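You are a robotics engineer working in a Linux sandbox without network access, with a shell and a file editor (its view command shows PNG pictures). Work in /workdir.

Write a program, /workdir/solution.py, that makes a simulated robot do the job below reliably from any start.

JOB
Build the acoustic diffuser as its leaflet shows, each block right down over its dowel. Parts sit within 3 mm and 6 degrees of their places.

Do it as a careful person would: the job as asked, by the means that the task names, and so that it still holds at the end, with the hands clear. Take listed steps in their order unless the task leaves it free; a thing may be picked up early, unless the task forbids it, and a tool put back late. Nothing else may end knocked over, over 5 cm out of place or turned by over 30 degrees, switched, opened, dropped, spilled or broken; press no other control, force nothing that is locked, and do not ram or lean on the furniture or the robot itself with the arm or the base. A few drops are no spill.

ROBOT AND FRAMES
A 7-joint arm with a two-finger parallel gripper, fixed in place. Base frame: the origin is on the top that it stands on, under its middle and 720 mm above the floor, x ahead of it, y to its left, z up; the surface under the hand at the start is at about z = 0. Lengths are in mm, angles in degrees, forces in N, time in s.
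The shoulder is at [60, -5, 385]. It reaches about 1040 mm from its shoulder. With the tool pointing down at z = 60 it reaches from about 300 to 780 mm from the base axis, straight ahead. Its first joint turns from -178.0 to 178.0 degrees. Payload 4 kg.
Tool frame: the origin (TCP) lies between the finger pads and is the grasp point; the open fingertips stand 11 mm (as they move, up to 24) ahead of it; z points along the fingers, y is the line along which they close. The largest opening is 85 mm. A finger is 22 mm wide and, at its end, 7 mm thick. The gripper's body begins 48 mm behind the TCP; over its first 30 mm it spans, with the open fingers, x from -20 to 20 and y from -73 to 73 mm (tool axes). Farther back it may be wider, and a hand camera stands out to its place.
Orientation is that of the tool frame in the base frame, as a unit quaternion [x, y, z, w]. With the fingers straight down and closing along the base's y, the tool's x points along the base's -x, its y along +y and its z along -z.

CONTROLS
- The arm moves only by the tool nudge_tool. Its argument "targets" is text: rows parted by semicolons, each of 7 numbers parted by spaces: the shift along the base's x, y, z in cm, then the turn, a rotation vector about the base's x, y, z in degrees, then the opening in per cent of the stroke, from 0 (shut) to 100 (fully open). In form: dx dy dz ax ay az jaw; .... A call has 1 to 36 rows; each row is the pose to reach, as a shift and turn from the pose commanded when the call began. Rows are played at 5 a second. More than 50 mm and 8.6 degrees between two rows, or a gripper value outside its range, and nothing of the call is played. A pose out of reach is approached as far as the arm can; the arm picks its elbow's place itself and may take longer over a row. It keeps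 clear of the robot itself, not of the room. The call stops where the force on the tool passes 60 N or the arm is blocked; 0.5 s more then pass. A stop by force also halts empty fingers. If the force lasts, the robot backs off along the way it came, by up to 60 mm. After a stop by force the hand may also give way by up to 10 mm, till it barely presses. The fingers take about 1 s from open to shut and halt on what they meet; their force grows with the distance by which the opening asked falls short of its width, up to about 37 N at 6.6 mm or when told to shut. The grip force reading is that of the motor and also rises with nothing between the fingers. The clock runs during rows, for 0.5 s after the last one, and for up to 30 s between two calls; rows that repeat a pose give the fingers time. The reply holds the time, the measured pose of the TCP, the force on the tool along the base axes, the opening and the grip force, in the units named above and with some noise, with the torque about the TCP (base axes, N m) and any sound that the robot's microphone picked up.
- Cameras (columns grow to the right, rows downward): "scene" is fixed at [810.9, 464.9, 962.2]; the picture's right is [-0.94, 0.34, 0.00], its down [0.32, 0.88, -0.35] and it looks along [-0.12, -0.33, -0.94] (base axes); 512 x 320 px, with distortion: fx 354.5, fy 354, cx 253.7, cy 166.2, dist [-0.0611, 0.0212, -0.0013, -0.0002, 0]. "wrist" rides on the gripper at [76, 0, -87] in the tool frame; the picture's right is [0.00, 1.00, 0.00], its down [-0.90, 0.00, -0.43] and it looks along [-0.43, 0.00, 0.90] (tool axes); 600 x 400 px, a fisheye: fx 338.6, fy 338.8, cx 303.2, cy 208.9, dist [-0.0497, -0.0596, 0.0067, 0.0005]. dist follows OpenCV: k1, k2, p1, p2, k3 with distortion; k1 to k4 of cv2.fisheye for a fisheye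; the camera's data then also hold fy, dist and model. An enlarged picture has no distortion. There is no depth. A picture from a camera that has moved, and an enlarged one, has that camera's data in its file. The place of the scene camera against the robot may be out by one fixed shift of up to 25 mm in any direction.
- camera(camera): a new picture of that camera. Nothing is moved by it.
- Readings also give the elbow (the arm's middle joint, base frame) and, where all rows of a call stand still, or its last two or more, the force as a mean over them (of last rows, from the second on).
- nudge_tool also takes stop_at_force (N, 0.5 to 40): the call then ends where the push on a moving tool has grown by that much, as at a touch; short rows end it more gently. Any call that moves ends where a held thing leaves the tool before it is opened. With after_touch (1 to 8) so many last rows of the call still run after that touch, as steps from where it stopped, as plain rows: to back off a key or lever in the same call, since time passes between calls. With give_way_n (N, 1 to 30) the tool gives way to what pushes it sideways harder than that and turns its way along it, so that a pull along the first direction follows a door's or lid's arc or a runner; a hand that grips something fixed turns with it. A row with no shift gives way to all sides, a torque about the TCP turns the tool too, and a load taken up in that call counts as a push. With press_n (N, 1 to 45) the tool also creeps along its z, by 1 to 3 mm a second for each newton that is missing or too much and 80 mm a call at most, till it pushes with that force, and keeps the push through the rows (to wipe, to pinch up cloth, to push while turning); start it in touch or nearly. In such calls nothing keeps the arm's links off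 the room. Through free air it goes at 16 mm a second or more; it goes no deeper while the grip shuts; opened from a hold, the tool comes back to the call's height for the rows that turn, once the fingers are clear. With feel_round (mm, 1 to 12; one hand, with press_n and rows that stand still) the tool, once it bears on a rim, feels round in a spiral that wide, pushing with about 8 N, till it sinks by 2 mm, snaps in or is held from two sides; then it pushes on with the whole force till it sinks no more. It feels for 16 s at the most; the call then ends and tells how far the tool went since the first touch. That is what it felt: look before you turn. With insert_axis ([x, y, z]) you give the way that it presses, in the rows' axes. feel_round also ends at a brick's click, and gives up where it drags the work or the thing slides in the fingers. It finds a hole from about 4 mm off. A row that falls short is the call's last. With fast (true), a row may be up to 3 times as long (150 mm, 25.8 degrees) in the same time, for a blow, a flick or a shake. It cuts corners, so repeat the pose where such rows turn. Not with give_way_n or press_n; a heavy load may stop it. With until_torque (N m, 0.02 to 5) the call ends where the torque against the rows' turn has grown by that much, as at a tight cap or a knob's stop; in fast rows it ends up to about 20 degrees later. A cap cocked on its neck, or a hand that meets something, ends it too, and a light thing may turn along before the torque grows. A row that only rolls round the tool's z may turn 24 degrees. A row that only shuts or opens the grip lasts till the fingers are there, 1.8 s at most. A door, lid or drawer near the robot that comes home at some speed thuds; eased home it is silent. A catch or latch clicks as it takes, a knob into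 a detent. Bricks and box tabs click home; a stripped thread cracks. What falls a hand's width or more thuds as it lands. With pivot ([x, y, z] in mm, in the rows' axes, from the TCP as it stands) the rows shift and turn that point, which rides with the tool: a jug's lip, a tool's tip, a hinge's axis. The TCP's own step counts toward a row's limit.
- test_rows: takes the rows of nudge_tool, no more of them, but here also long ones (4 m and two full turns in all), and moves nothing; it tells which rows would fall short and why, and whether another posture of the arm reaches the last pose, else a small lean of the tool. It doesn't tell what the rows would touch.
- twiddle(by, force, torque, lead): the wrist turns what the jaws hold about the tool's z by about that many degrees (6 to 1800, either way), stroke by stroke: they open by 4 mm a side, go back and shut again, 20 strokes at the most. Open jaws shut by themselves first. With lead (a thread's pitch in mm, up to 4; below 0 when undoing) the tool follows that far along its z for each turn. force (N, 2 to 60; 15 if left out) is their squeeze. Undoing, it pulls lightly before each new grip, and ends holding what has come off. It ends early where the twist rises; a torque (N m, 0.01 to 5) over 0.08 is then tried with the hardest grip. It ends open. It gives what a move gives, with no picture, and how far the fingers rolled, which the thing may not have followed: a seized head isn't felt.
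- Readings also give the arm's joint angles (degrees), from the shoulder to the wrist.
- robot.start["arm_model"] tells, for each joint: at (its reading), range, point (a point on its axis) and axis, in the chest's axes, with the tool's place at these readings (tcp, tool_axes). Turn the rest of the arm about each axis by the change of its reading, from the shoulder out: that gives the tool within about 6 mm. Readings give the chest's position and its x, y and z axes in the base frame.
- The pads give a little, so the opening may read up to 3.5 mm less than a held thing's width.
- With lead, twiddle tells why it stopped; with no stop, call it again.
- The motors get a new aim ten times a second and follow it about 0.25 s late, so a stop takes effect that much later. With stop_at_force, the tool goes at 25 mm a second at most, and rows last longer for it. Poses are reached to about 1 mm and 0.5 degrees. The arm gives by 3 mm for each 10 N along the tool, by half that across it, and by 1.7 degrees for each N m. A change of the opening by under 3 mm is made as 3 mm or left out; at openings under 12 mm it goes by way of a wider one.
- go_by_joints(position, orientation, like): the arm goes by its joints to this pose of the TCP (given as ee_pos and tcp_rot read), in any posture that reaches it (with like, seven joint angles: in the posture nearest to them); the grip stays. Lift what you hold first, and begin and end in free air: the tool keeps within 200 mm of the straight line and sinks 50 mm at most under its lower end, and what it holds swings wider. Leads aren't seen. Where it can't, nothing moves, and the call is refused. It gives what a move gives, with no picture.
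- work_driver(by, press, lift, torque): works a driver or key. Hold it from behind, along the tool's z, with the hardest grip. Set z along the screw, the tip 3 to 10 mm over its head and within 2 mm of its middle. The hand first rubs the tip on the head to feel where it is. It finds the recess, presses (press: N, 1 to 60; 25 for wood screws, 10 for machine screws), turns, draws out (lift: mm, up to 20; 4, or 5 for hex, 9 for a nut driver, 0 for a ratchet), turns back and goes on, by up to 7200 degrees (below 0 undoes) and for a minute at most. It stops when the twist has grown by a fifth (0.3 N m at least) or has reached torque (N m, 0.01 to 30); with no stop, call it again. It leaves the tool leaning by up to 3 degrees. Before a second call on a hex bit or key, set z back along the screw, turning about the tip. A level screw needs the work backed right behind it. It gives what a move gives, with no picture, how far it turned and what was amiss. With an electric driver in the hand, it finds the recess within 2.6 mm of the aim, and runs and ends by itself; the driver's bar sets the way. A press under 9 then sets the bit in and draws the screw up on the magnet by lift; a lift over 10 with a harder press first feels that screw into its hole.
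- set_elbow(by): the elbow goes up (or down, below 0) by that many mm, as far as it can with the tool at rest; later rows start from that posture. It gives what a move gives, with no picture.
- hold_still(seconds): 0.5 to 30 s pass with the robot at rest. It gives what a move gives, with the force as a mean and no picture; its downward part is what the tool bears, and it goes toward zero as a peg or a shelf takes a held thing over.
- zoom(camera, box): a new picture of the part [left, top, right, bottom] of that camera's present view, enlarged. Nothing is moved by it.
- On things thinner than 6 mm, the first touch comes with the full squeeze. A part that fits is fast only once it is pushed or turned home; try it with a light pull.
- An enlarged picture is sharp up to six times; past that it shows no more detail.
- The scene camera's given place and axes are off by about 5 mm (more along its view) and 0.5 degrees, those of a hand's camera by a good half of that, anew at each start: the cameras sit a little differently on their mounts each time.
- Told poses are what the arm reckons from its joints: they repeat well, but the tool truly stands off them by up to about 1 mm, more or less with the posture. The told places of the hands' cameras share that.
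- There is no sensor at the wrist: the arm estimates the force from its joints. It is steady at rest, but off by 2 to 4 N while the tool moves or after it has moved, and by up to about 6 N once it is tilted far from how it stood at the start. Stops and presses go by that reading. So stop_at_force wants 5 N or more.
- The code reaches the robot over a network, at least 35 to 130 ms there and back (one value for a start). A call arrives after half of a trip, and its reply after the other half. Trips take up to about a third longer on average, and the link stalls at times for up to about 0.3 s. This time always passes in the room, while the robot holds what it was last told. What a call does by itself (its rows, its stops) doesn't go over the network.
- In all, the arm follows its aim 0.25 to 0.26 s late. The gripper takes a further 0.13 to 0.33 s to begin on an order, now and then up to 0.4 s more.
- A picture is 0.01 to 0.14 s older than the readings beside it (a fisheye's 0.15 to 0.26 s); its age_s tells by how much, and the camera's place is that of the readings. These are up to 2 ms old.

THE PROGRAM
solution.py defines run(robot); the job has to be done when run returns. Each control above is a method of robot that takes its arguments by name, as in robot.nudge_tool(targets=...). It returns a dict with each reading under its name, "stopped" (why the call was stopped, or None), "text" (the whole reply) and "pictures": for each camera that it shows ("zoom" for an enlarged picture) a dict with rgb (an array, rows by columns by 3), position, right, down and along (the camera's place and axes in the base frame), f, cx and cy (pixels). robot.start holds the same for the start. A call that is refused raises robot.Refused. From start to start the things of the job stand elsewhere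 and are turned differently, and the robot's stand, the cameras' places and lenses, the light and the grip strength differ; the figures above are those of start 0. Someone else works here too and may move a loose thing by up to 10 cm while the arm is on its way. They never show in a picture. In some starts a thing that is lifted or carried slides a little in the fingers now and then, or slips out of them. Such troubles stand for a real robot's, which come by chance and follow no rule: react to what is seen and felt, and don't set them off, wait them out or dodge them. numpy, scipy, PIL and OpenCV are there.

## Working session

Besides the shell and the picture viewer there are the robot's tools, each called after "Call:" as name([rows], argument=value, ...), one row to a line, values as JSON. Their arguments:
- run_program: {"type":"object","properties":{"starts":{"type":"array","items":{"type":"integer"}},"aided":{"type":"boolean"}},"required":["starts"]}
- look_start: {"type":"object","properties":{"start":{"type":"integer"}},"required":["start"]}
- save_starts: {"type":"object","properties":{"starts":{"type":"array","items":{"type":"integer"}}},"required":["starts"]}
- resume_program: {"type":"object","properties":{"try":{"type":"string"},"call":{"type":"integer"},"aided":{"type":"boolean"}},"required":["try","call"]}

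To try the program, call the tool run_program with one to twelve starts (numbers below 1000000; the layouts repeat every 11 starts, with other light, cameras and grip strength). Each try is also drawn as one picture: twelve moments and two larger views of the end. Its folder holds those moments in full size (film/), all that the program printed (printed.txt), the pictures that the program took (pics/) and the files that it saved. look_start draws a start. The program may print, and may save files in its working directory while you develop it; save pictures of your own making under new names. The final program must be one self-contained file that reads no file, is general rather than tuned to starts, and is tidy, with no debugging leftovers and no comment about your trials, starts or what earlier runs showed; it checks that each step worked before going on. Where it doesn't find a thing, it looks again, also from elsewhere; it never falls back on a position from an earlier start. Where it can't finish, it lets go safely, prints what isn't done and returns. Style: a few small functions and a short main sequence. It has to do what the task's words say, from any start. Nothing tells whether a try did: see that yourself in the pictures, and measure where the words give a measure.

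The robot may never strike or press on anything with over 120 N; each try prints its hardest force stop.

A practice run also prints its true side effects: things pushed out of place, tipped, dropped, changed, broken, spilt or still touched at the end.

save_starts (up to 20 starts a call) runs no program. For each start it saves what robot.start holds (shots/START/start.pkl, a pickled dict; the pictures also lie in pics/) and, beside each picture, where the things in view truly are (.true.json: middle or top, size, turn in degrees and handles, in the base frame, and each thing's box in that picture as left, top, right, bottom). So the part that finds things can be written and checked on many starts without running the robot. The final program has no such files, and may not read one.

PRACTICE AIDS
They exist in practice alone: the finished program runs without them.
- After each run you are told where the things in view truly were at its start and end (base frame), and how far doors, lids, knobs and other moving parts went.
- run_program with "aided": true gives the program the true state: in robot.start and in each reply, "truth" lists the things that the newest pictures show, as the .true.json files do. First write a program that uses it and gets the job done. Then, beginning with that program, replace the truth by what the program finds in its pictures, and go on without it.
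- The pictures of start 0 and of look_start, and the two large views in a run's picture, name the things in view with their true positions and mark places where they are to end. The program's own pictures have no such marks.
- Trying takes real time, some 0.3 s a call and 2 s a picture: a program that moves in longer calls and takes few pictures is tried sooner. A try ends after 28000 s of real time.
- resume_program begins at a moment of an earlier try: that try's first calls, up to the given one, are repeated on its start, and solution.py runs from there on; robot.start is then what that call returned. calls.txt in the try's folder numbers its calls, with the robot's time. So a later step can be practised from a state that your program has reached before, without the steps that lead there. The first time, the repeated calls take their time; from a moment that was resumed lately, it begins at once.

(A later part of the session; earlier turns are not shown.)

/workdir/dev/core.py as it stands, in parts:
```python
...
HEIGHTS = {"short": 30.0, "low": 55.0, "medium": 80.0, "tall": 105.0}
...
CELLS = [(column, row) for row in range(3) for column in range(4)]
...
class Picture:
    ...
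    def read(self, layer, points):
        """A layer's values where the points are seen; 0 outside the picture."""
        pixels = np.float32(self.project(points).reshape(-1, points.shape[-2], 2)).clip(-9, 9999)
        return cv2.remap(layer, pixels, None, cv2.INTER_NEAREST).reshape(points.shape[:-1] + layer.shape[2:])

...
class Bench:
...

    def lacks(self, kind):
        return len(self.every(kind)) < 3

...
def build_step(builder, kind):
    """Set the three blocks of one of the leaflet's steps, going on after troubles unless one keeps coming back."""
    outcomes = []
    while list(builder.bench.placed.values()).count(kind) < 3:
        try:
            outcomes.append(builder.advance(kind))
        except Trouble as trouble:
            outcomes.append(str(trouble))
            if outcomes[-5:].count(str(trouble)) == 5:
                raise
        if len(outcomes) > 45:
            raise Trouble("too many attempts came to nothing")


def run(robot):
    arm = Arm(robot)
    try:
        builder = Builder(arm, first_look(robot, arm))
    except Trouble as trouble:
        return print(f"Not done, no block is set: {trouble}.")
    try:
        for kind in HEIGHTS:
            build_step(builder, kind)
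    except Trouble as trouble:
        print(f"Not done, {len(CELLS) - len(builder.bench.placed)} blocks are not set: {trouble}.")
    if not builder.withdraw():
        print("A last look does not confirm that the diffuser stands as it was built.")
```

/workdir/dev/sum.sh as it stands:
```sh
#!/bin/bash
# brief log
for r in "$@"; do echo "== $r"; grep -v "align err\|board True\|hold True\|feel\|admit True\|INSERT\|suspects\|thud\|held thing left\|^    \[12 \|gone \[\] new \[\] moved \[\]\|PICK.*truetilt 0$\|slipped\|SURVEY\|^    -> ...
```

Call:
run_program(starts=[122,123,124,125,126,127,128,129,130,131,132,133])

```text
start 122: the program ran to its end; ended at 445 s after 265 calls; force stops 0; side effects: none; picture: runs/031_start122/film.png
truly, at the start (base frame, mm): diffuser board middle [649.0, 157.0, 17.0], turned 46.0 degrees; short diffuser block middle [804.0, 203.0, 15.0], turned -31.0 degrees; short diffuser block middle [686.0, 318.0, 15.0], turned 164.0 degrees; short diffuser block middle [856.0, 74.0, 15.0], turned 173.0 degrees; low diffuser block middle [528.0, 228.0, 28.0], turned 175.0 degrees; low diffuser block middle [750.0, 38.0, 28.0], turned -47.0 degrees; low diffuser block middle [457.0, 318.0, 28.0], turned 99.0 degrees; medium diffuser block middle [508.0, 89.0, 40.0], turned 127.0 degrees; medium diffuser block middle [793.0, -60.0, 40.0], turned -95.0 degrees; medium diffuser block middle [397.0, 272.0, 40.0], turned 11.0 degrees; tall diffuser block middle [685.0, -21.0, 53.0], turned 168.0 degrees; tall diffuser block middle [343.0, 104.0, 53.0], turned -87.0 degrees; tall diffuser block middle [712.0, -127.0, 53.0], turned 120.0 degrees; diffuser leaflet middle [485.0, -122.0, 133.0], turned 136.0 degrees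; white jumper lead middle [351.0, 334.0, 3.0]; white jumper plug middle [445.0, 403.0, 7.0], turned 135.0 degrees
truly, at the end (base frame, mm): diffuser board middle [649.0, 157.0, 17.0], turned 46.0 degrees; short diffuser block middle [630.0, 94.0, 35.0], turned -45.0 degrees; short diffuser block middle [684.0, 205.0, 35.0], turned 46.0 degrees; short diffuser block middle [602.0, 176.0, 35.0], turned -134.0 degrees; low diffuser block middle [630.0, 149.0, 48.0], turned 135.0 degrees; low diffuser block middle [657.0, 232.0, 48.0], turned 45.0 degrees; low diffuser block middle [685.0, 150.0, 48.0], turned 45.0 degrees; medium diffuser block middle [574.0, 149.0, 60.0], turned 136.0 degrees; medium diffuser block middle [658.0, 122.0, 60.0], turned -45.0 degrees; medium diffuser block middle [657.0, 177.0, 60.0], turned 45.0 degrees; tall diffuser block middle [712.0, 178.0, 73.0], turned -45.0 degrees; tall diffuser block middle [629.0, 204.0, 73.0], turned -45.0 degrees; tall diffuser block middle [602.0, 122.0, 73.0], turned 45.0 degrees; diffuser leaflet middle [485.0, -122.0, 133.0], turned 136.0 degrees

start 123: the program ran to its end; ended at 710 s after 379 calls; force stops 0; side effects: none; picture: runs/031_start123/film.png
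truly, at the start (base frame, mm): diffuser board middle [734.0, 226.0, 17.0], turned 49.0 degrees; short diffuser block middle [686.0, 25.0, 15.0], turned -34.0 degrees; short diffuser block middle [645.0, 353.0, 15.0], turned -18.0 degrees; short diffuser block middle [877.0, -5.0, 15.0], turned 146.0 degrees; low diffuser block middle [593.0, 443.0, 28.0], turned -91.0 degrees; low diffuser block middle [723.0, -30.0, 28.0], turned 126.0 degrees; low diffuser block middle [501.0, 363.0, 28.0], turned -134.0 degrees; medium diffuser block middle [552.0, 286.0, 40.0], turned 101.0 degrees; medium diffuser block middle [809.0, -36.0, 40.0], turned 132.0 degrees; medium diffuser block middle [464.0, 217.0, 40.0], turned 178.0 degrees; tall diffuser block middle [621.0, 77.0, 53.0], turned 128.0 degrees; tall diffuser block middle [369.0, 263.0, 53.0], turned -53.0 degrees; tall diffuser block middle [768.0, -113.0, 53.0], turned -126.0 degrees; diffuser leaflet middle [477.0, -63.0, 133.0], turned 130.0 degrees
truly, at the end (base frame, mm): diffuser board middle [734.0, 226.0, 17.0], turned 49.0 degrees; short diffuser block middle [720.0, 161.0, 35.0], turned 50.0 degrees; short diffuser block middle [686.0, 241.0, 35.0], turned -41.0 degrees; short diffuser block middle [766.0, 275.0, 35.0], turned 140.0 degrees; low diffuser block middle [716.0, 217.0, 48.0], turned 140.0 degrees; low diffuser block middle [737.0, 301.0, 48.0], turned 139.0 degrees; low diffuser block middle [771.0, 220.0, 48.0], turned -41.0 degrees; medium diffuser block middle [741.0, 246.0, 60.0], turned 139.0 degrees; medium diffuser block middle [661.0, 212.0, 60.0], turned 140.0 degrees; medium diffuser block middle [745.0, 191.0, 60.0], turned -131.0 degrees; tall diffuser block middle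 [690.0, 187.0, 73.0], turned 50.0 degrees; tall diffuser block middle [796.0, 250.0, 73.0], turned -41.0 degrees; tall diffuser block middle [712.0, 271.0, 73.0], turned -131.0 degrees

start 124: the program ran to its end; ended at 580 s after 327 calls; force stops 0; side effects: none; picture: runs/031_start124/film.png
truly, at the start (base frame, mm): diffuser board middle [637.0, 147.0, 17.0], turned 134.0 degrees; short diffuser block middle [764.0, 202.0, 15.0], turned 156.0 degrees; short diffuser block middle [733.0, 293.0, 15.0], turned -34.0 degrees; short diffuser block middle [841.0, 121.0, 15.0], turned 163.0 degrees; low diffuser block middle [747.0, 429.0, 28.0], turned 126.0 degrees; low diffuser block middle [734.0, 30.0, 28.0], turned 89.0 degrees; low diffuser block middle [455.0, 204.0, 28.0], turned 158.0 degrees; medium diffuser block middle [542.0, 284.0, 40.0], turned 137.0 degrees; medium diffuser block middle [786.0, -25.0, 40.0], turned 142.0 degrees; medium diffuser block middle [506.0, 239.0, 40.0], turned 138.0 degrees; tall diffuser block middle [673.0, -18.0, 53.0], turned 166.0 degrees; tall diffuser block middle [389.0, 275.0, 53.0], turned 116.0 degrees; tall diffuser block middle [725.0, -87.0, 53.0], turned 124.0 degrees; white jumper plug middle [420.0, 428.0, 7.0], turned 135.0 degrees; red jumper plug middle [387.0, 461.0, 7.0], turned 135.0 degrees; white jumper plug middle [445.0, 403.0, 7.0], turned 135.0 degrees
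truly, at the end (base frame, mm): diffuser board middle [637.0, 147.0, 17.0], turned 134.0 degrees; short diffuser block middle [590.0, 184.0, 35.0], turned 134.0 degrees; short diffuser block middle [700.0, 127.0, 35.0], turned -46.0 degrees; short diffuser block middle [617.0, 101.0, 35.0], turned -136.0 degrees; low diffuser block middle [645.0, 127.0, 48.0], turned 134.0 degrees; low diffuser block middle [646.0, 183.0, 48.0], turned -136.0 degrees; low diffuser block middle [562.0, 156.0, 48.0], turned 134.0 degrees; medium diffuser block middle [644.0, 73.0, 60.0], turned 44.0 degrees; medium diffuser block middle [673.0, 155.0, 60.0], turned 135.0 degrees; medium diffuser block middle [618.0, 156.0, 60.0], turned 134.0 degrees; tall diffuser block middle [672.0, 100.0, 73.0], turned -136.0 degrees; tall diffuser block middle [618.0, 211.0, 73.0], turned 134.0 degrees; tall diffuser block middle [590.0, 129.0, 73.0], turned 134.0 degrees; diffuser leaflet middle [466.0, -40.0, 133.0], turned 137.0 degrees

start 125: the program ran to its end; ended at 438 s after 257 calls; force stops 0; side effects: none; picture: runs/031_start125/film.png
truly, at the start (base frame, mm): diffuser board middle [602.0, 112.0, 17.0], turned 57.0 degrees; short diffuser block middle [804.0, 110.0, 15.0], turned 124.0 degrees; short diffuser block middle [694.0, 279.0, 15.0], turned -55.0 degrees; short diffuser block middle [855.0, -5.0, 15.0], turned 117.0 degrees; low diffuser block middle [670.0, 354.0, 28.0], turned 153.0 degrees; low diffuser block middle [746.0, 31.0, 28.0], turned 120.0 degrees; low diffuser block middle [511.0, 373.0, 28.0], turned 155.0 degrees; medium diffuser block middle [554.0, 272.0, 40.0], turned 147.0 degrees; medium diffuser block middle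 [773.0, -63.0, 40.0], turned -101.0 degrees; medium diffuser block middle [468.0, 175.0, 40.0], turned 148.0 degrees; tall diffuser block middle [648.0, -61.0, 53.0], turned 133.0 degrees; tall diffuser block middle [382.0, 257.0, 53.0], turned -83.0 degrees; tall diffuser block middle [700.0, -33.0, 53.0], turned 136.0 degrees; diffuser leaflet middle [432.0, -70.0, 133.0], turned 135.0 degrees
truly, at the end (base frame, mm): diffuser board middle [602.0, 112.0, 17.0], turned 57.0 degrees; short diffuser block middle [627.0, 166.0, 35.0], turned 57.0 degrees; short diffuser block middle [597.0, 46.0, 35.0], turned -32.0 degrees; short diffuser block middle [552.0, 121.0, 35.0], turned 147.0 degrees; low diffuser block middle [639.0, 112.0, 48.0], turned 57.0 degrees; low diffuser block middle [594.0, 187.0, 48.0], turned -123.0 degrees; low diffuser block middle [585.0, 100.0, 48.0], turned 58.0 degrees; medium diffuser block middle [531.0, 88.0, 60.0], turned 57.0 degrees; medium diffuser block middle [606.0, 133.0, 60.0], turned -33.0 degrees; medium diffuser block middle [618.0, 79.0, 60.0], turned 147.0 degrees; tall diffuser block middle [564.0, 67.0, 73.0], turned 58.0 degrees; tall diffuser block middle [660.0, 145.0, 73.0], turned -123.0 degrees; tall diffuser block middle [573.0, 153.0, 73.0], turned 148.0 degrees; diffuser leaflet middle [432.0, -70.0, 133.0], turned 135.0 degrees

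start 126: the program ran to its end; ended at 458 s after 290 calls; force stops 0; side effects: none; picture: runs/031_start126/film.png
truly, at the start (base frame, mm): diffuser board middle [669.0, -359.0, 17.0], turned -89.0 degrees; short diffuser block middle [595.0, -501.0, 15.0], turned 101.0 degrees; short diffuser block middle [632.0, -129.0, 15.0], turned 166.0 degrees; short diffuser block middle [676.0, -518.0, 15.0], turned 92.0 degrees; low diffuser block middle [491.0, -224.0, 28.0], turned 97.0 degrees; low diffuser block middle [429.0, -426.0, 28.0], turned 110.0 degrees; low diffuser block middle [569.0, -83.0, 28.0], turned 92.0 degrees; medium diffuser block middle [591.0, -210.0, 40.0], turned 114.0 degrees; medium diffuser block middle [553.0, -572.0, 40.0], turned 4.0 degrees; medium diffuser block middle [461.0, -328.0, 40.0], turned 28.0 degrees; tall diffuser block middle [478.0, -496.0, 53.0], turned 102.0 degrees; tall diffuser block middle [466.0, -74.0, 53.0], turned -108.0 degrees; tall diffuser block middle [437.0, -603.0, 53.0], turned 129.0 degrees; diffuser leaflet middle [269.0, -397.0, 133.0], turned 87.0 degrees
truly, at the end (base frame, mm): diffuser board middle [669.0, -359.0, 17.0], turned -89.0 degrees; short diffuser block middle [716.0, -338.0, 35.0], turned -179.0 degrees; short diffuser block middle [637.0, -301.0, 35.0], turned 91.0 degrees; short diffuser block middle [678.0, -417.0, 35.0], turned 1.0 degrees; low diffuser block middle [717.0, -417.0, 48.0], turned -89.0 degrees; low diffuser block middle [639.0, -378.0, 48.0], turned -179.0 degrees; low diffuser block middle [677.0, -339.0, 48.0], turned 1.0 degrees; medium diffuser block middle [638.0, -340.0, 60.0], turned -179.0 degrees; medium diffuser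 block middle [678.0, -378.0, 60.0], turned 91.0 degrees; medium diffuser block middle [716.0, -300.0, 60.0], turned 91.0 degrees; tall diffuser block middle [717.0, -378.0, 73.0], turned -179.0 degrees; tall diffuser block middle [677.0, -300.0, 73.0], turned -89.0 degrees; tall diffuser block middle [639.0, -418.0, 73.0], turned 91.0 degrees

start 127: the program ran to its end; ended at 506 s after 297 calls; force stops 0; side effects: none; picture: runs/031_start127/film.png
truly, at the start (base frame, mm): diffuser board middle [636.0, 178.0, 17.0], turned 50.0 degrees; short diffuser block middle [532.0, 362.0, 15.0], turned -163.0 degrees; short diffuser block middle [406.0, 315.0, 15.0], turned -112.0 degrees; short diffuser block middle [616.0, 376.0, 15.0], turned -142.0 degrees; low diffuser block middle [355.0, 75.0, 28.0], turned -112.0 degrees; low diffuser block middle [679.0, 333.0, 28.0], turned -126.0 degrees; low diffuser block middle [418.0, 26.0, 28.0], turned -168.0 degrees; medium diffuser block middle [421.0, 227.0, 40.0], turned -129.0 degrees; medium diffuser block middle [774.0, 378.0, 40.0], turned 70.0 degrees; medium diffuser block middle [531.0, 50.0, 40.0], turned 148.0 degrees; tall diffuser block middle [740.0, 286.0, 53.0], turned -129.0 degrees; tall diffuser block middle [484.0, -35.0, 53.0], turned 48.0 degrees; tall diffuser block middle [775.0, 239.0, 53.0], turned -140.0 degrees; white jumper plug middle [304.0, 21.0, 7.0], turned -135.0 degrees; white jumper plug middle [279.0, -5.0, 7.0], turned -135.0 degrees; white jumper lead middle [373.0, -73.0, 3.0]
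truly, at the end (base frame, mm): diffuser board middle [636.0, 178.0, 17.0], turned 50.0 degrees; short diffuser block middle [668.0, 227.0, 35.0], turned -40.0 degrees; short diffuser block middle [621.0, 113.0, 35.0], turned -130.0 degrees; short diffuser block middle [587.0, 193.0, 35.0], turned -40.0 degrees; low diffuser block middle [672.0, 172.0, 48.0], turned -130.0 degrees; low diffuser block middle [638.0, 253.0, 48.0], turned -130.0 degrees; low diffuser block middle [617.0, 168.0, 48.0], turned -130.0 degrees; medium diffuser block middle [562.0, 163.0, 60.0], turned -40.0 degrees; medium diffuser block middle [647.0, 142.0, 60.0], turned 50.0 degrees; medium diffuser block middle [643.0, 198.0, 60.0], turned 140.0 degrees; tall diffuser block middle [613.0, 223.0, 73.0], turned -130.0 degrees; tall diffuser block middle [698.0, 202.0, 73.0], turned 140.0 degrees; tall diffuser block middle [592.0, 138.0, 73.0], turned 140.0 degrees; diffuser leaflet middle [775.0, 24.0, 133.0], turned -137.0 degrees

start 128: the program ran to its end; ended at 433 s after 264 calls; force stops 0; side effects: none; picture: runs/031_start128/film.png
truly, at the start (base frame, mm): diffuser board middle [612.0, 119.0, 17.0], turned 151.0 degrees; short diffuser block middle [797.0, 230.0, 15.0], turned 150.0 degrees; short diffuser block middle [596.0, 354.0, 15.0], turned -38.0 degrees; short diffuser block middle [801.0, -24.0, 15.0], turned -10.0 degrees; low diffuser block middle [514.0, 344.0, 28.0], turned -129.0 degrees; low diffuser block middle [759.0, 29.0, 28.0], turned 65.0 degrees; low diffuser block middle [453.0, 310.0, 28.0], turned 128.0 degrees; medium diffuser block middle [677.0, 277.0, 40.0], turned 159.0 degrees; medium diffuser block middle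 [736.0, -113.0, 40.0], turned 98.0 degrees; medium diffuser block middle [479.0, 212.0, 40.0], turned -70.0 degrees; tall diffuser block middle [649.0, -77.0, 53.0], turned 126.0 degrees; tall diffuser block middle [414.0, 254.0, 53.0], turned -10.0 degrees; tall diffuser block middle [702.0, -15.0, 53.0], turned -175.0 degrees; diffuser leaflet middle [424.0, -54.0, 133.0], turned 135.0 degrees; white jumper lead middle [351.0, 334.0, 3.0]; white jumper plug middle [445.0, 403.0, 7.0], turned 135.0 degrees
truly, at the end (base frame, mm): diffuser board middle [612.0, 119.0, 17.0], turned 151.0 degrees; short diffuser block middle [679.0, 119.0, 35.0], turned 61.0 degrees; short diffuser block middle [607.0, 69.0, 35.0], turned -29.0 degrees; short diffuser block middle [557.0, 140.0, 35.0], turned -119.0 degrees; low diffuser block middle [611.0, 156.0, 48.0], turned -119.0 degrees; low diffuser block middle [626.0, 103.0, 48.0], turned 61.0 degrees; low diffuser block middle [538.0, 106.0, 48.0], turned -29.0 degrees; medium diffuser block middle [641.0, 50.0, 60.0], turned 61.0 degrees; medium diffuser block middle [592.0, 122.0, 60.0], turned 151.0 degrees; medium diffuser block middle [645.0, 137.0, 60.0], turned 151.0 degrees; tall diffuser block middle [576.0, 175.0, 73.0], turned 151.0 degrees; tall diffuser block middle [660.0, 84.0, 73.0], turned -29.0 degrees; tall diffuser block middle [573.0, 88.0, 73.0], turned -119.0 degrees; diffuser leaflet middle [424.0, -54.0, 133.0], turned 135.0 degrees

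start 129: the program ran to its end; ended at 454 s after 273 calls; force stops 0; side effects: none; picture: runs/031_start129/film.png
truly, at the start (base frame, mm): diffuser board middle [679.0, 166.0, 17.0], turned 45.0 degrees; short diffuser block middle [847.0, 81.0, 15.0], turned 144.0 degrees; short diffuser block middle [703.0, 334.0, 15.0], turned -167.0 degrees; short diffuser block middle [833.0, -28.0, 15.0], turned 100.0 degrees; low diffuser block middle [605.0, 418.0, 28.0], turned 70.0 degrees; low diffuser block middle [729.0, 19.0, 28.0], turned -121.0 degrees; low diffuser block middle [537.0, 376.0, 28.0], turned 156.0 degrees; medium diffuser block middle [479.0, 112.0, 40.0], turned 158.0 degrees; medium diffuser block middle [749.0, -59.0, 40.0], turned 123.0 degrees; medium diffuser block middle [519.0, 258.0, 40.0], turned 120.0 degrees; tall diffuser block middle [639.0, -43.0, 53.0], turned 155.0 degrees; tall diffuser block middle [366.0, 198.0, 53.0], turned 162.0 degrees; tall diffuser block middle [721.0, -121.0, 53.0], turned 136.0 degrees; white jumper plug middle [445.0, 403.0, 7.0], turned 135.0 degrees; white jumper lead middle [351.0, 334.0, 3.0]; white jumper plug middle [420.0, 428.0, 7.0], turned 135.0 degrees
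truly, at the end (base frame, mm): diffuser board middle [679.0, 166.0, 17.0], turned 45.0 degrees; short diffuser block middle [660.0, 103.0, 35.0], turned -135.0 degrees; short diffuser block middle [714.0, 213.0, 35.0], turned 135.0 degrees; short diffuser block middle [632.0, 185.0, 35.0], turned 135.0 degrees; low diffuser block middle [660.0, 158.0, 48.0], turned -45.0 degrees; low diffuser block middle [687.0, 241.0, 48.0], turned 46.0 degrees; low diffuser block middle [715.0, 158.0, 48.0], turned 45.0 degrees; medium diffuser block middle [687.0, 185.0, 60.0], turned -135.0 degrees; medium diffuser block middle [687.0, 131.0, 60.0], turned 135.0 degrees; medium diffuser block middle [604.0, 158.0, 60.0], turned -135.0 degrees; tall diffuser block middle [632.0, 130.0, 73.0], turned 136.0 degrees; tall diffuser block middle [742.0, 186.0, 73.0], turned 135.0 degrees; tall diffuser block middle [659.0, 213.0, 73.0], turned -45.0 degrees; diffuser leaflet middle [423.0, -59.0, 133.0], turned 136.0 degrees

start 130: the program ran to its end; ended at 429 s after 263 calls; force stops 0; side effects: none; picture: runs/031_start130/film.png
truly, at the start (base frame, mm): diffuser board middle [705.0, 221.0, 17.0], turned 59.0 degrees; short diffuser block middle [690.0, 21.0, 15.0], turned 142.0 degrees; short diffuser block middle [532.0, 316.0, 15.0], turned 145.0 degrees; short diffuser block middle [844.0, 80.0, 15.0], turned 104.0 degrees; low diffuser block middle [489.0, 367.0, 28.0], turned 155.0 degrees; low diffuser block middle [589.0, 62.0, 28.0], turned 129.0 degrees; low diffuser block middle [436.0, 322.0, 28.0], turned -53.0 degrees; medium diffuser block middle [502.0, 221.0, 40.0], turned 113.0 degrees; medium diffuser block middle [788.0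, -28.0, 40.0], turned 125.0 degrees; medium diffuser block middle [488.0, 112.0, 40.0], turned -122.0 degrees; tall diffuser block middle [720.0, -68.0, 53.0], turned 147.0 degrees; tall diffuser block middle [343.0, 154.0, 53.0], turned -24.0 degrees; tall diffuser block middle [751.0, -139.0, 53.0], turned -170.0 degrees; diffuser leaflet middle [468.0, -99.0, 133.0], turned 137.0 degrees; white jumper plug middle [445.0, 403.0, 7.0], turned 135.0 degrees; white jumper lead middle [351.0, 334.0, 3.0]
truly, at the end (base frame, mm): diffuser board middle [705.0, 221.0, 17.0], turned 59.0 degrees; short diffuser block middle [655.0, 229.0, 35.0], turned 149.0 degrees; short diffuser block middle [702.0, 155.0, 35.0], turned -121.0 degrees; short diffuser block middle [728.0, 276.0, 35.0], turned 59.0 degrees; low diffuser block middle [695.0, 296.0, 48.0], turned -121.0 degrees; low diffuser block middle [742.0, 222.0, 48.0], turned -121.0 degrees; low diffuser block middle [688.0, 209.0, 48.0], turned -121.0 degrees; medium diffuser block middle [634.0, 196.0, 60.0], turned -121.0 degrees; medium diffuser block middle [722.0, 189.0, 60.0], turned 149.0 degrees; medium diffuser block middle [708.0, 242.0, 60.0], turned -121.0 degrees; tall diffuser block middle [675.0, 262.0, 73.0], turned 149.0 degrees; tall diffuser block middle [668.0, 175.0, 73.0], turned -121.0 degrees; tall diffuser block middle [762.0, 255.0, 73.0], turned -121.0 degrees

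start 131: the program ran to its end; ended at 433 s after 272 calls; force stops 0; side effects: none; picture: runs/031_start131/film.png
truly, at the start (base frame, mm): diffuser board middle [539.0, 238.0, 17.0], turned -151.0 degrees; short diffuser block middle [609.0, 408.0, 15.0], turned -140.0 degrees; short diffuser block middle [417.0, 125.0, 15.0], turned 131.0 degrees; short diffuser block middle [583.0, 465.0, 15.0], turned -121.0 degrees; low diffuser block middle [346.0, 101.0, 28.0], turned -128.0 degrees; low diffuser block middle [702.0, 333.0, 28.0], turned -32.0 degrees; low diffuser block middle [441.0, 64.0, 28.0], turned -151.0 degrees; medium diffuser block middle [604.0, 89.0, 40.0], turned -142.0 degrees; medium diffuser block middle [750.0, 388.0, 40.0], turned -96.0 degrees; medium diffuser block middle [555.0, 22.0, 40.0], turned 154.0 degrees; tall diffuser block middle [716.0, 162.0, 53.0], turned -146.0 degrees; tall diffuser block middle [483.0, 2.0, 53.0], turned 111.0 degrees; tall diffuser block middle [779.0, 316.0, 53.0], turned -149.0 degrees; white jumper plug middle [304.0, 21.0, 7.0], turned -135.0 degrees
truly, at the end (base frame, mm): diffuser board middle [539.0, 238.0, 17.0], turned -151.0 degrees; short diffuser block middle [492.0, 203.0, 35.0], turned -151.0 degrees; short diffuser block middle [579.0, 207.0, 35.0], turned 29.0 degrees; short diffuser block middle [575.0, 294.0, 35.0], turned -61.0 degrees; low diffuser block middle [507.0, 256.0, 48.0], turned -61.0 degrees; low diffuser block middle [560.0, 240.0, 48.0], turned 29.0 degrees; low diffuser block middle [511.0, 169.0, 48.0], turned -151.0 degrees; medium diffuser block middle [613.0, 225.0, 60.0], turned -151.0 degrees; medium diffuser block middle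 [526.0, 221.0, 60.0], turned -61.0 degrees; medium diffuser block middle [541.0, 274.0, 60.0], turned -151.0 degrees; tall diffuser block middle [545.0, 188.0, 73.0], turned -61.0 degrees; tall diffuser block middle [473.0, 237.0, 73.0], turned 119.0 degrees; tall diffuser block middle [594.0, 259.0, 73.0], turned 119.0 degrees; diffuser leaflet middle [808.0, 34.0, 133.0], turned -135.0 degrees

start 132: the program ran to its end; ended at 407 s after 251 calls; force stops 0; side effects: none; picture: runs/031_start132/film.png
truly, at the start (base frame, mm): diffuser board middle [737.0, 255.0, 17.0], turned 134.0 degrees; short diffuser block middle [821.0, 116.0, 15.0], turned 118.0 degrees; short diffuser block middle [535.0, 276.0, 15.0], turned -139.0 degrees; short diffuser block middle [846.0, 48.0, 15.0], turned 115.0 degrees; low diffuser block middle [637.0, 366.0, 28.0], turned 48.0 degrees; low diffuser block middle [704.0, 109.0, 28.0], turned 151.0 degrees; low diffuser block middle [468.0, 324.0, 28.0], turned 148.0 degrees; medium diffuser block middle [491.0, 190.0, 40.0], turned -54.0 degrees; medium diffuser block middle [782.0, -31.0, 40.0], turned -92.0 degrees; medium diffuser block middle [373.0, 168.0, 40.0], turned 22.0 degrees; tall diffuser block middle [615.0, 52.0, 53.0], turned 159.0 degrees; tall diffuser block middle [355.0, 248.0, 53.0], turned -175.0 degrees; tall diffuser block middle [704.0, -57.0, 53.0], turned 148.0 degrees; diffuser leaflet middle [495.0, -79.0, 133.0], turned 128.0 degrees
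truly, at the end (base frame, mm): diffuser board middle [737.0, 255.0, 17.0], turned 134.0 degrees; short diffuser block middle [801.0, 235.0, 35.0], turned 134.0 degrees; short diffuser block middle [717.0, 208.0, 35.0], turned -46.0 degrees; short diffuser block middle [691.0, 291.0, 35.0], turned 134.0 degrees; low diffuser block middle [745.0, 236.0, 48.0], turned 134.0 degrees; low diffuser block middle [746.0, 291.0, 48.0], turned 134.0 degrees; low diffuser block middle [663.0, 264.0, 48.0], turned 134.0 degrees; medium diffuser block middle [718.0, 264.0, 60.0], turned -46.0 degrees; medium diffuser block middle [744.0, 180.0, 60.0], turned -45.0 degrees; medium diffuser block middle [773.0, 262.0, 60.0], turned 134.0 degrees; tall diffuser block middle [690.0, 236.0, 73.0], turned -135.0 degrees; tall diffuser block middle [772.0, 207.0, 73.0], turned -136.0 degrees; tall diffuser block middle [719.0, 319.0, 73.0], turned -136.0 degrees

start 133: the program ran to its end; ended at 423 s after 259 calls; force stops 0; side effects: none; picture: runs/031_start133/film.png
truly, at the start (base frame, mm): diffuser board middle [649.0, 157.0, 17.0], turned 46.0 degrees; short diffuser block middle [804.0, 203.0, 15.0], turned -31.0 degrees; short diffuser block middle [686.0, 318.0, 15.0], turned 164.0 degrees; short diffuser block middle [856.0, 74.0, 15.0], turned 173.0 degrees; low diffuser block middle [528.0, 228.0, 28.0], turned 175.0 degrees; low diffuser block middle [750.0, 38.0, 28.0], turned -47.0 degrees; low diffuser block middle [457.0, 318.0, 28.0], turned 99.0 degrees; medium diffuser block middle [508.0, 89.0, 40.0], turned 127.0 degrees; medium diffuser block middle [793.0, -60.0, 40.0], turned -95.0 degrees; medium diffuser block middle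 [397.0, 272.0, 40.0], turned 11.0 degrees; tall diffuser block middle [685.0, -21.0, 53.0], turned 168.0 degrees; tall diffuser block middle [343.0, 104.0, 53.0], turned -87.0 degrees; tall diffuser block middle [712.0, -127.0, 53.0], turned 120.0 degrees; red jumper lead middle [293.0, 392.0, 3.0]; white jumper lead middle [351.0, 334.0, 3.0]; red jumper plug middle [387.0, 461.0, 7.0], turned 135.0 degrees
truly, at the end (base frame, mm): diffuser board middle [649.0, 157.0, 17.0], turned 45.0 degrees; short diffuser block middle [630.0, 94.0, 35.0], turned -44.0 degrees; short diffuser block middle [684.0, 205.0, 35.0], turned 136.0 degrees; short diffuser block middle [601.0, 177.0, 35.0], turned 136.0 degrees; low diffuser block middle [629.0, 149.0, 48.0], turned 136.0 degrees; low diffuser block middle [656.0, 232.0, 48.0], turned -134.0 degrees; low diffuser block middle [685.0, 149.0, 48.0], turned 46.0 degrees; medium diffuser block middle [574.0, 149.0, 60.0], turned 136.0 degrees; medium diffuser block middle [657.0, 122.0, 60.0], turned -45.0 degrees; medium diffuser block middle [657.0, 177.0, 60.0], turned 46.0 degrees; tall diffuser block middle [712.0, 177.0, 73.0], turned -134.0 degrees; tall diffuser block middle [629.0, 204.0, 73.0], turned 136.0 degrees; tall diffuser block middle [602.0, 121.0, 73.0], turned 46.0 degrees; diffuser leaflet middle [485.0, -122.0, 133.0], turned 136.0 degrees
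```

```bash
cd /workdir && cat > dev/odd.sh <<'E'
#!/bin/bash
cd /workdir; for d in runs/$1_*; do dev/sum.sh $(basename $d) | grep -v "PICK\|placed x\|inspect True\|^END" | cut -c1-170; grep -c "left the tool" $d/log.txt | grep -v '^0' | sed 's/^/   slips: /'; done
E
chmod +x dev/odd.sh; dev/odd.sh 031
```

```text
== 031_start122
== 031_start123
[61 114s] LEFT medium(645.1,353.2,40.0/31 tilt 0)
    [236 403s] fallen m 0.98 tall(293.2,242.3,19.3/90 tilt 90) true?
[293 523s] LEFT tall(479.2,352.1,19.0/-23 tilt 90)
[308 557s] LEFT tall(541.9,146.4,52.5/107 tilt 0)
    [334 612s] fallen m 0.97 tall(451.8,215.7,19.1/1 tilt 90) true?
[349 659s] LEFT tall(479.2,352.1,52.5/40 tilt 0)
[350 661s] UNTWIST [36.9, 41.9, -4.0, 132.8, -2.9, -40.2, 4.1]
   slips: 2
== 031_start124
    [67 110s] gone ['low(746.1,430.2,26.9/36 tilt 0)'] new ['low(798.3,464.7,26.7/34 tilt 0)'] moved [] doubted ['low(746.1,430.2,26.9/36 tilt 0)']
[67 110s] TROUBLE in pick: things no longer stand as planned
    [115 185s] gone [] new [] moved ['low(804.3,469.4,25.6/34 tilt 0) by 8'] doubted []
    [249 417s] fallen m 0.93 tall(755.3,-1.7,18.5/137 tilt 90) true?
[284 497s] LEFT tall(387.3,275.5,19.0/40 tilt 90)
[299 531s] LEFT tall(566.1,352.9,52.5/35 tilt 0)
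[300 532s] UNTWIST [36.8, 43.7, 3.3, 119.8, 4.1, -28.7, -5.0]
   slips: 1
== 031_start125
[48 81s] TROUBLE in pick: things no longer stand as planned
== 031_start126
== 031_start127
    [38 79s] fallen m 0.98 short(568.0,275.9,15.4/84 tilt 1) true?
   slips: 1
== 031_start128
== 031_start129
== 031_start130
== 031_start131
== 031_start132
== 031_start133
```

```bash
cd /workdir && python3 - <<'E'
p='src/d_bench.py'; s=open(p).read()
old='''    def lacks(self, kind):
'''
new='''    def unset(self, kind):
        """How many blocks of a kind are not yet in their places."""
        return 3 - list(self.placed.values()).count(kind)

    def lacks(self, kind):
'''
assert s.count(old)==1; open(p,'w').write(s.replace(old,new))
p='src/g_main.py'; s=open(p).read()
s=s.replace("    while list(builder.bench.placed.values()).count(kind) < 3:\n","    while builder.bench.unset(kind):\n")
old='''        print(f"Not done, {len(CELLS) - len(builder.bench.placed)} blocks are not set: {trouble}.")
'''
new='''        left = ", ".join(f"{builder.bench.unset(kind)} {kind}" for kind in HEIGHTS)
        print(f"Not done: {trouble}. Blocks still to be set: {left}.")
'''
assert old in s; s=s.replace(old,new)
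s=s.replace('print(f"Not done, no block is set: {trouble}.")','print(f"Not done: {trouble}. No block is set.")')
open(p,'w').write(s)
E
cat src/[a-z]_*.py > dev/core.py; dev/build.sh; awk 'length>120' solution.py; python3 -m pyflakes solution.py 2>&1 | head; grep -n "open(\|truth\|pickle\|print(\|import " solution.py; wc -l solution.py; tail -36 solution.py; python3 - <<'E'
import ast,re
src=open('/workdir/solution.py').read(); t=ast.parse(src)
for n in ast.walk(t):
    if isinstance(n,ast.FunctionDef):
        if len(re.findall(r'\b'+n.name+r'\b',src))<2 and n.name not in('run','__init__'): print('unused',n.name)
        if n.end_lineno-n.lineno>24: print('long',n.name,n.end_lineno-n.lineno)
E
cp solution.py tmp/solution_v4_clean.py; md5sum solution.py
```

```text
python3.13: No module named pyflakes
6:import contextlib
7:import copy
8:import itertools
9:from functools import cache, cached_property
11:import cv2
12:import numpy as np
13:from scipy import ndimage
14:from scipy.optimize import least_squares
15:from scipy.spatial.transform import Rotation
1484:        return print(f"Not done: {trouble}. No block is set.")
1490:        print(f"Not done: {trouble}. Blocks still to be set: {left}.")
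1492:        print("A last look does not confirm that the diffuser stands as it was built.")
1492 solution.py
            if self.bench.held:
                self.feel(raised(self.arm.aim, -corners(self.carried().boxes)[:, 2].min() - 10))
                self.release()
            return self.inspect()


# ---------------------------------------------------------------- the job

def build_step(builder, kind):
    """Set the three blocks of one of the leaflet's steps, going on after troubles unless one keeps coming back."""
    outcomes = []
    while builder.bench.unset(kind):
        try:
            outcomes.append(builder.advance(kind))
        except Trouble as trouble:
            outcomes.append(str(trouble))
            if outcomes[-5:].count(str(trouble)) == 5:
                raise
        if len(outcomes) > 45:
            raise Trouble("too many attempts came to nothing")


def run(robot):
    arm = Arm(robot)
    try:
        builder = Builder(arm, first_look(robot, arm))
    except Trouble as trouble:
        return print(f"Not done: {trouble}. No block is set.")
    try:
        for kind in HEIGHTS:
            build_step(builder, kind)
    except Trouble as trouble:
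        left = ", ".join(f"{builder.bench.unset(kind)} {kind}" for kind in HEIGHTS)
        print(f"Not done: {trouble}. Blocks still to be set: {left}.")
    if not builder.withdraw():
        print("A last look does not confirm that the diffuser stands as it was built.")
2b84679aa41b2539c5d9aa9b420688a8  solution.py
```

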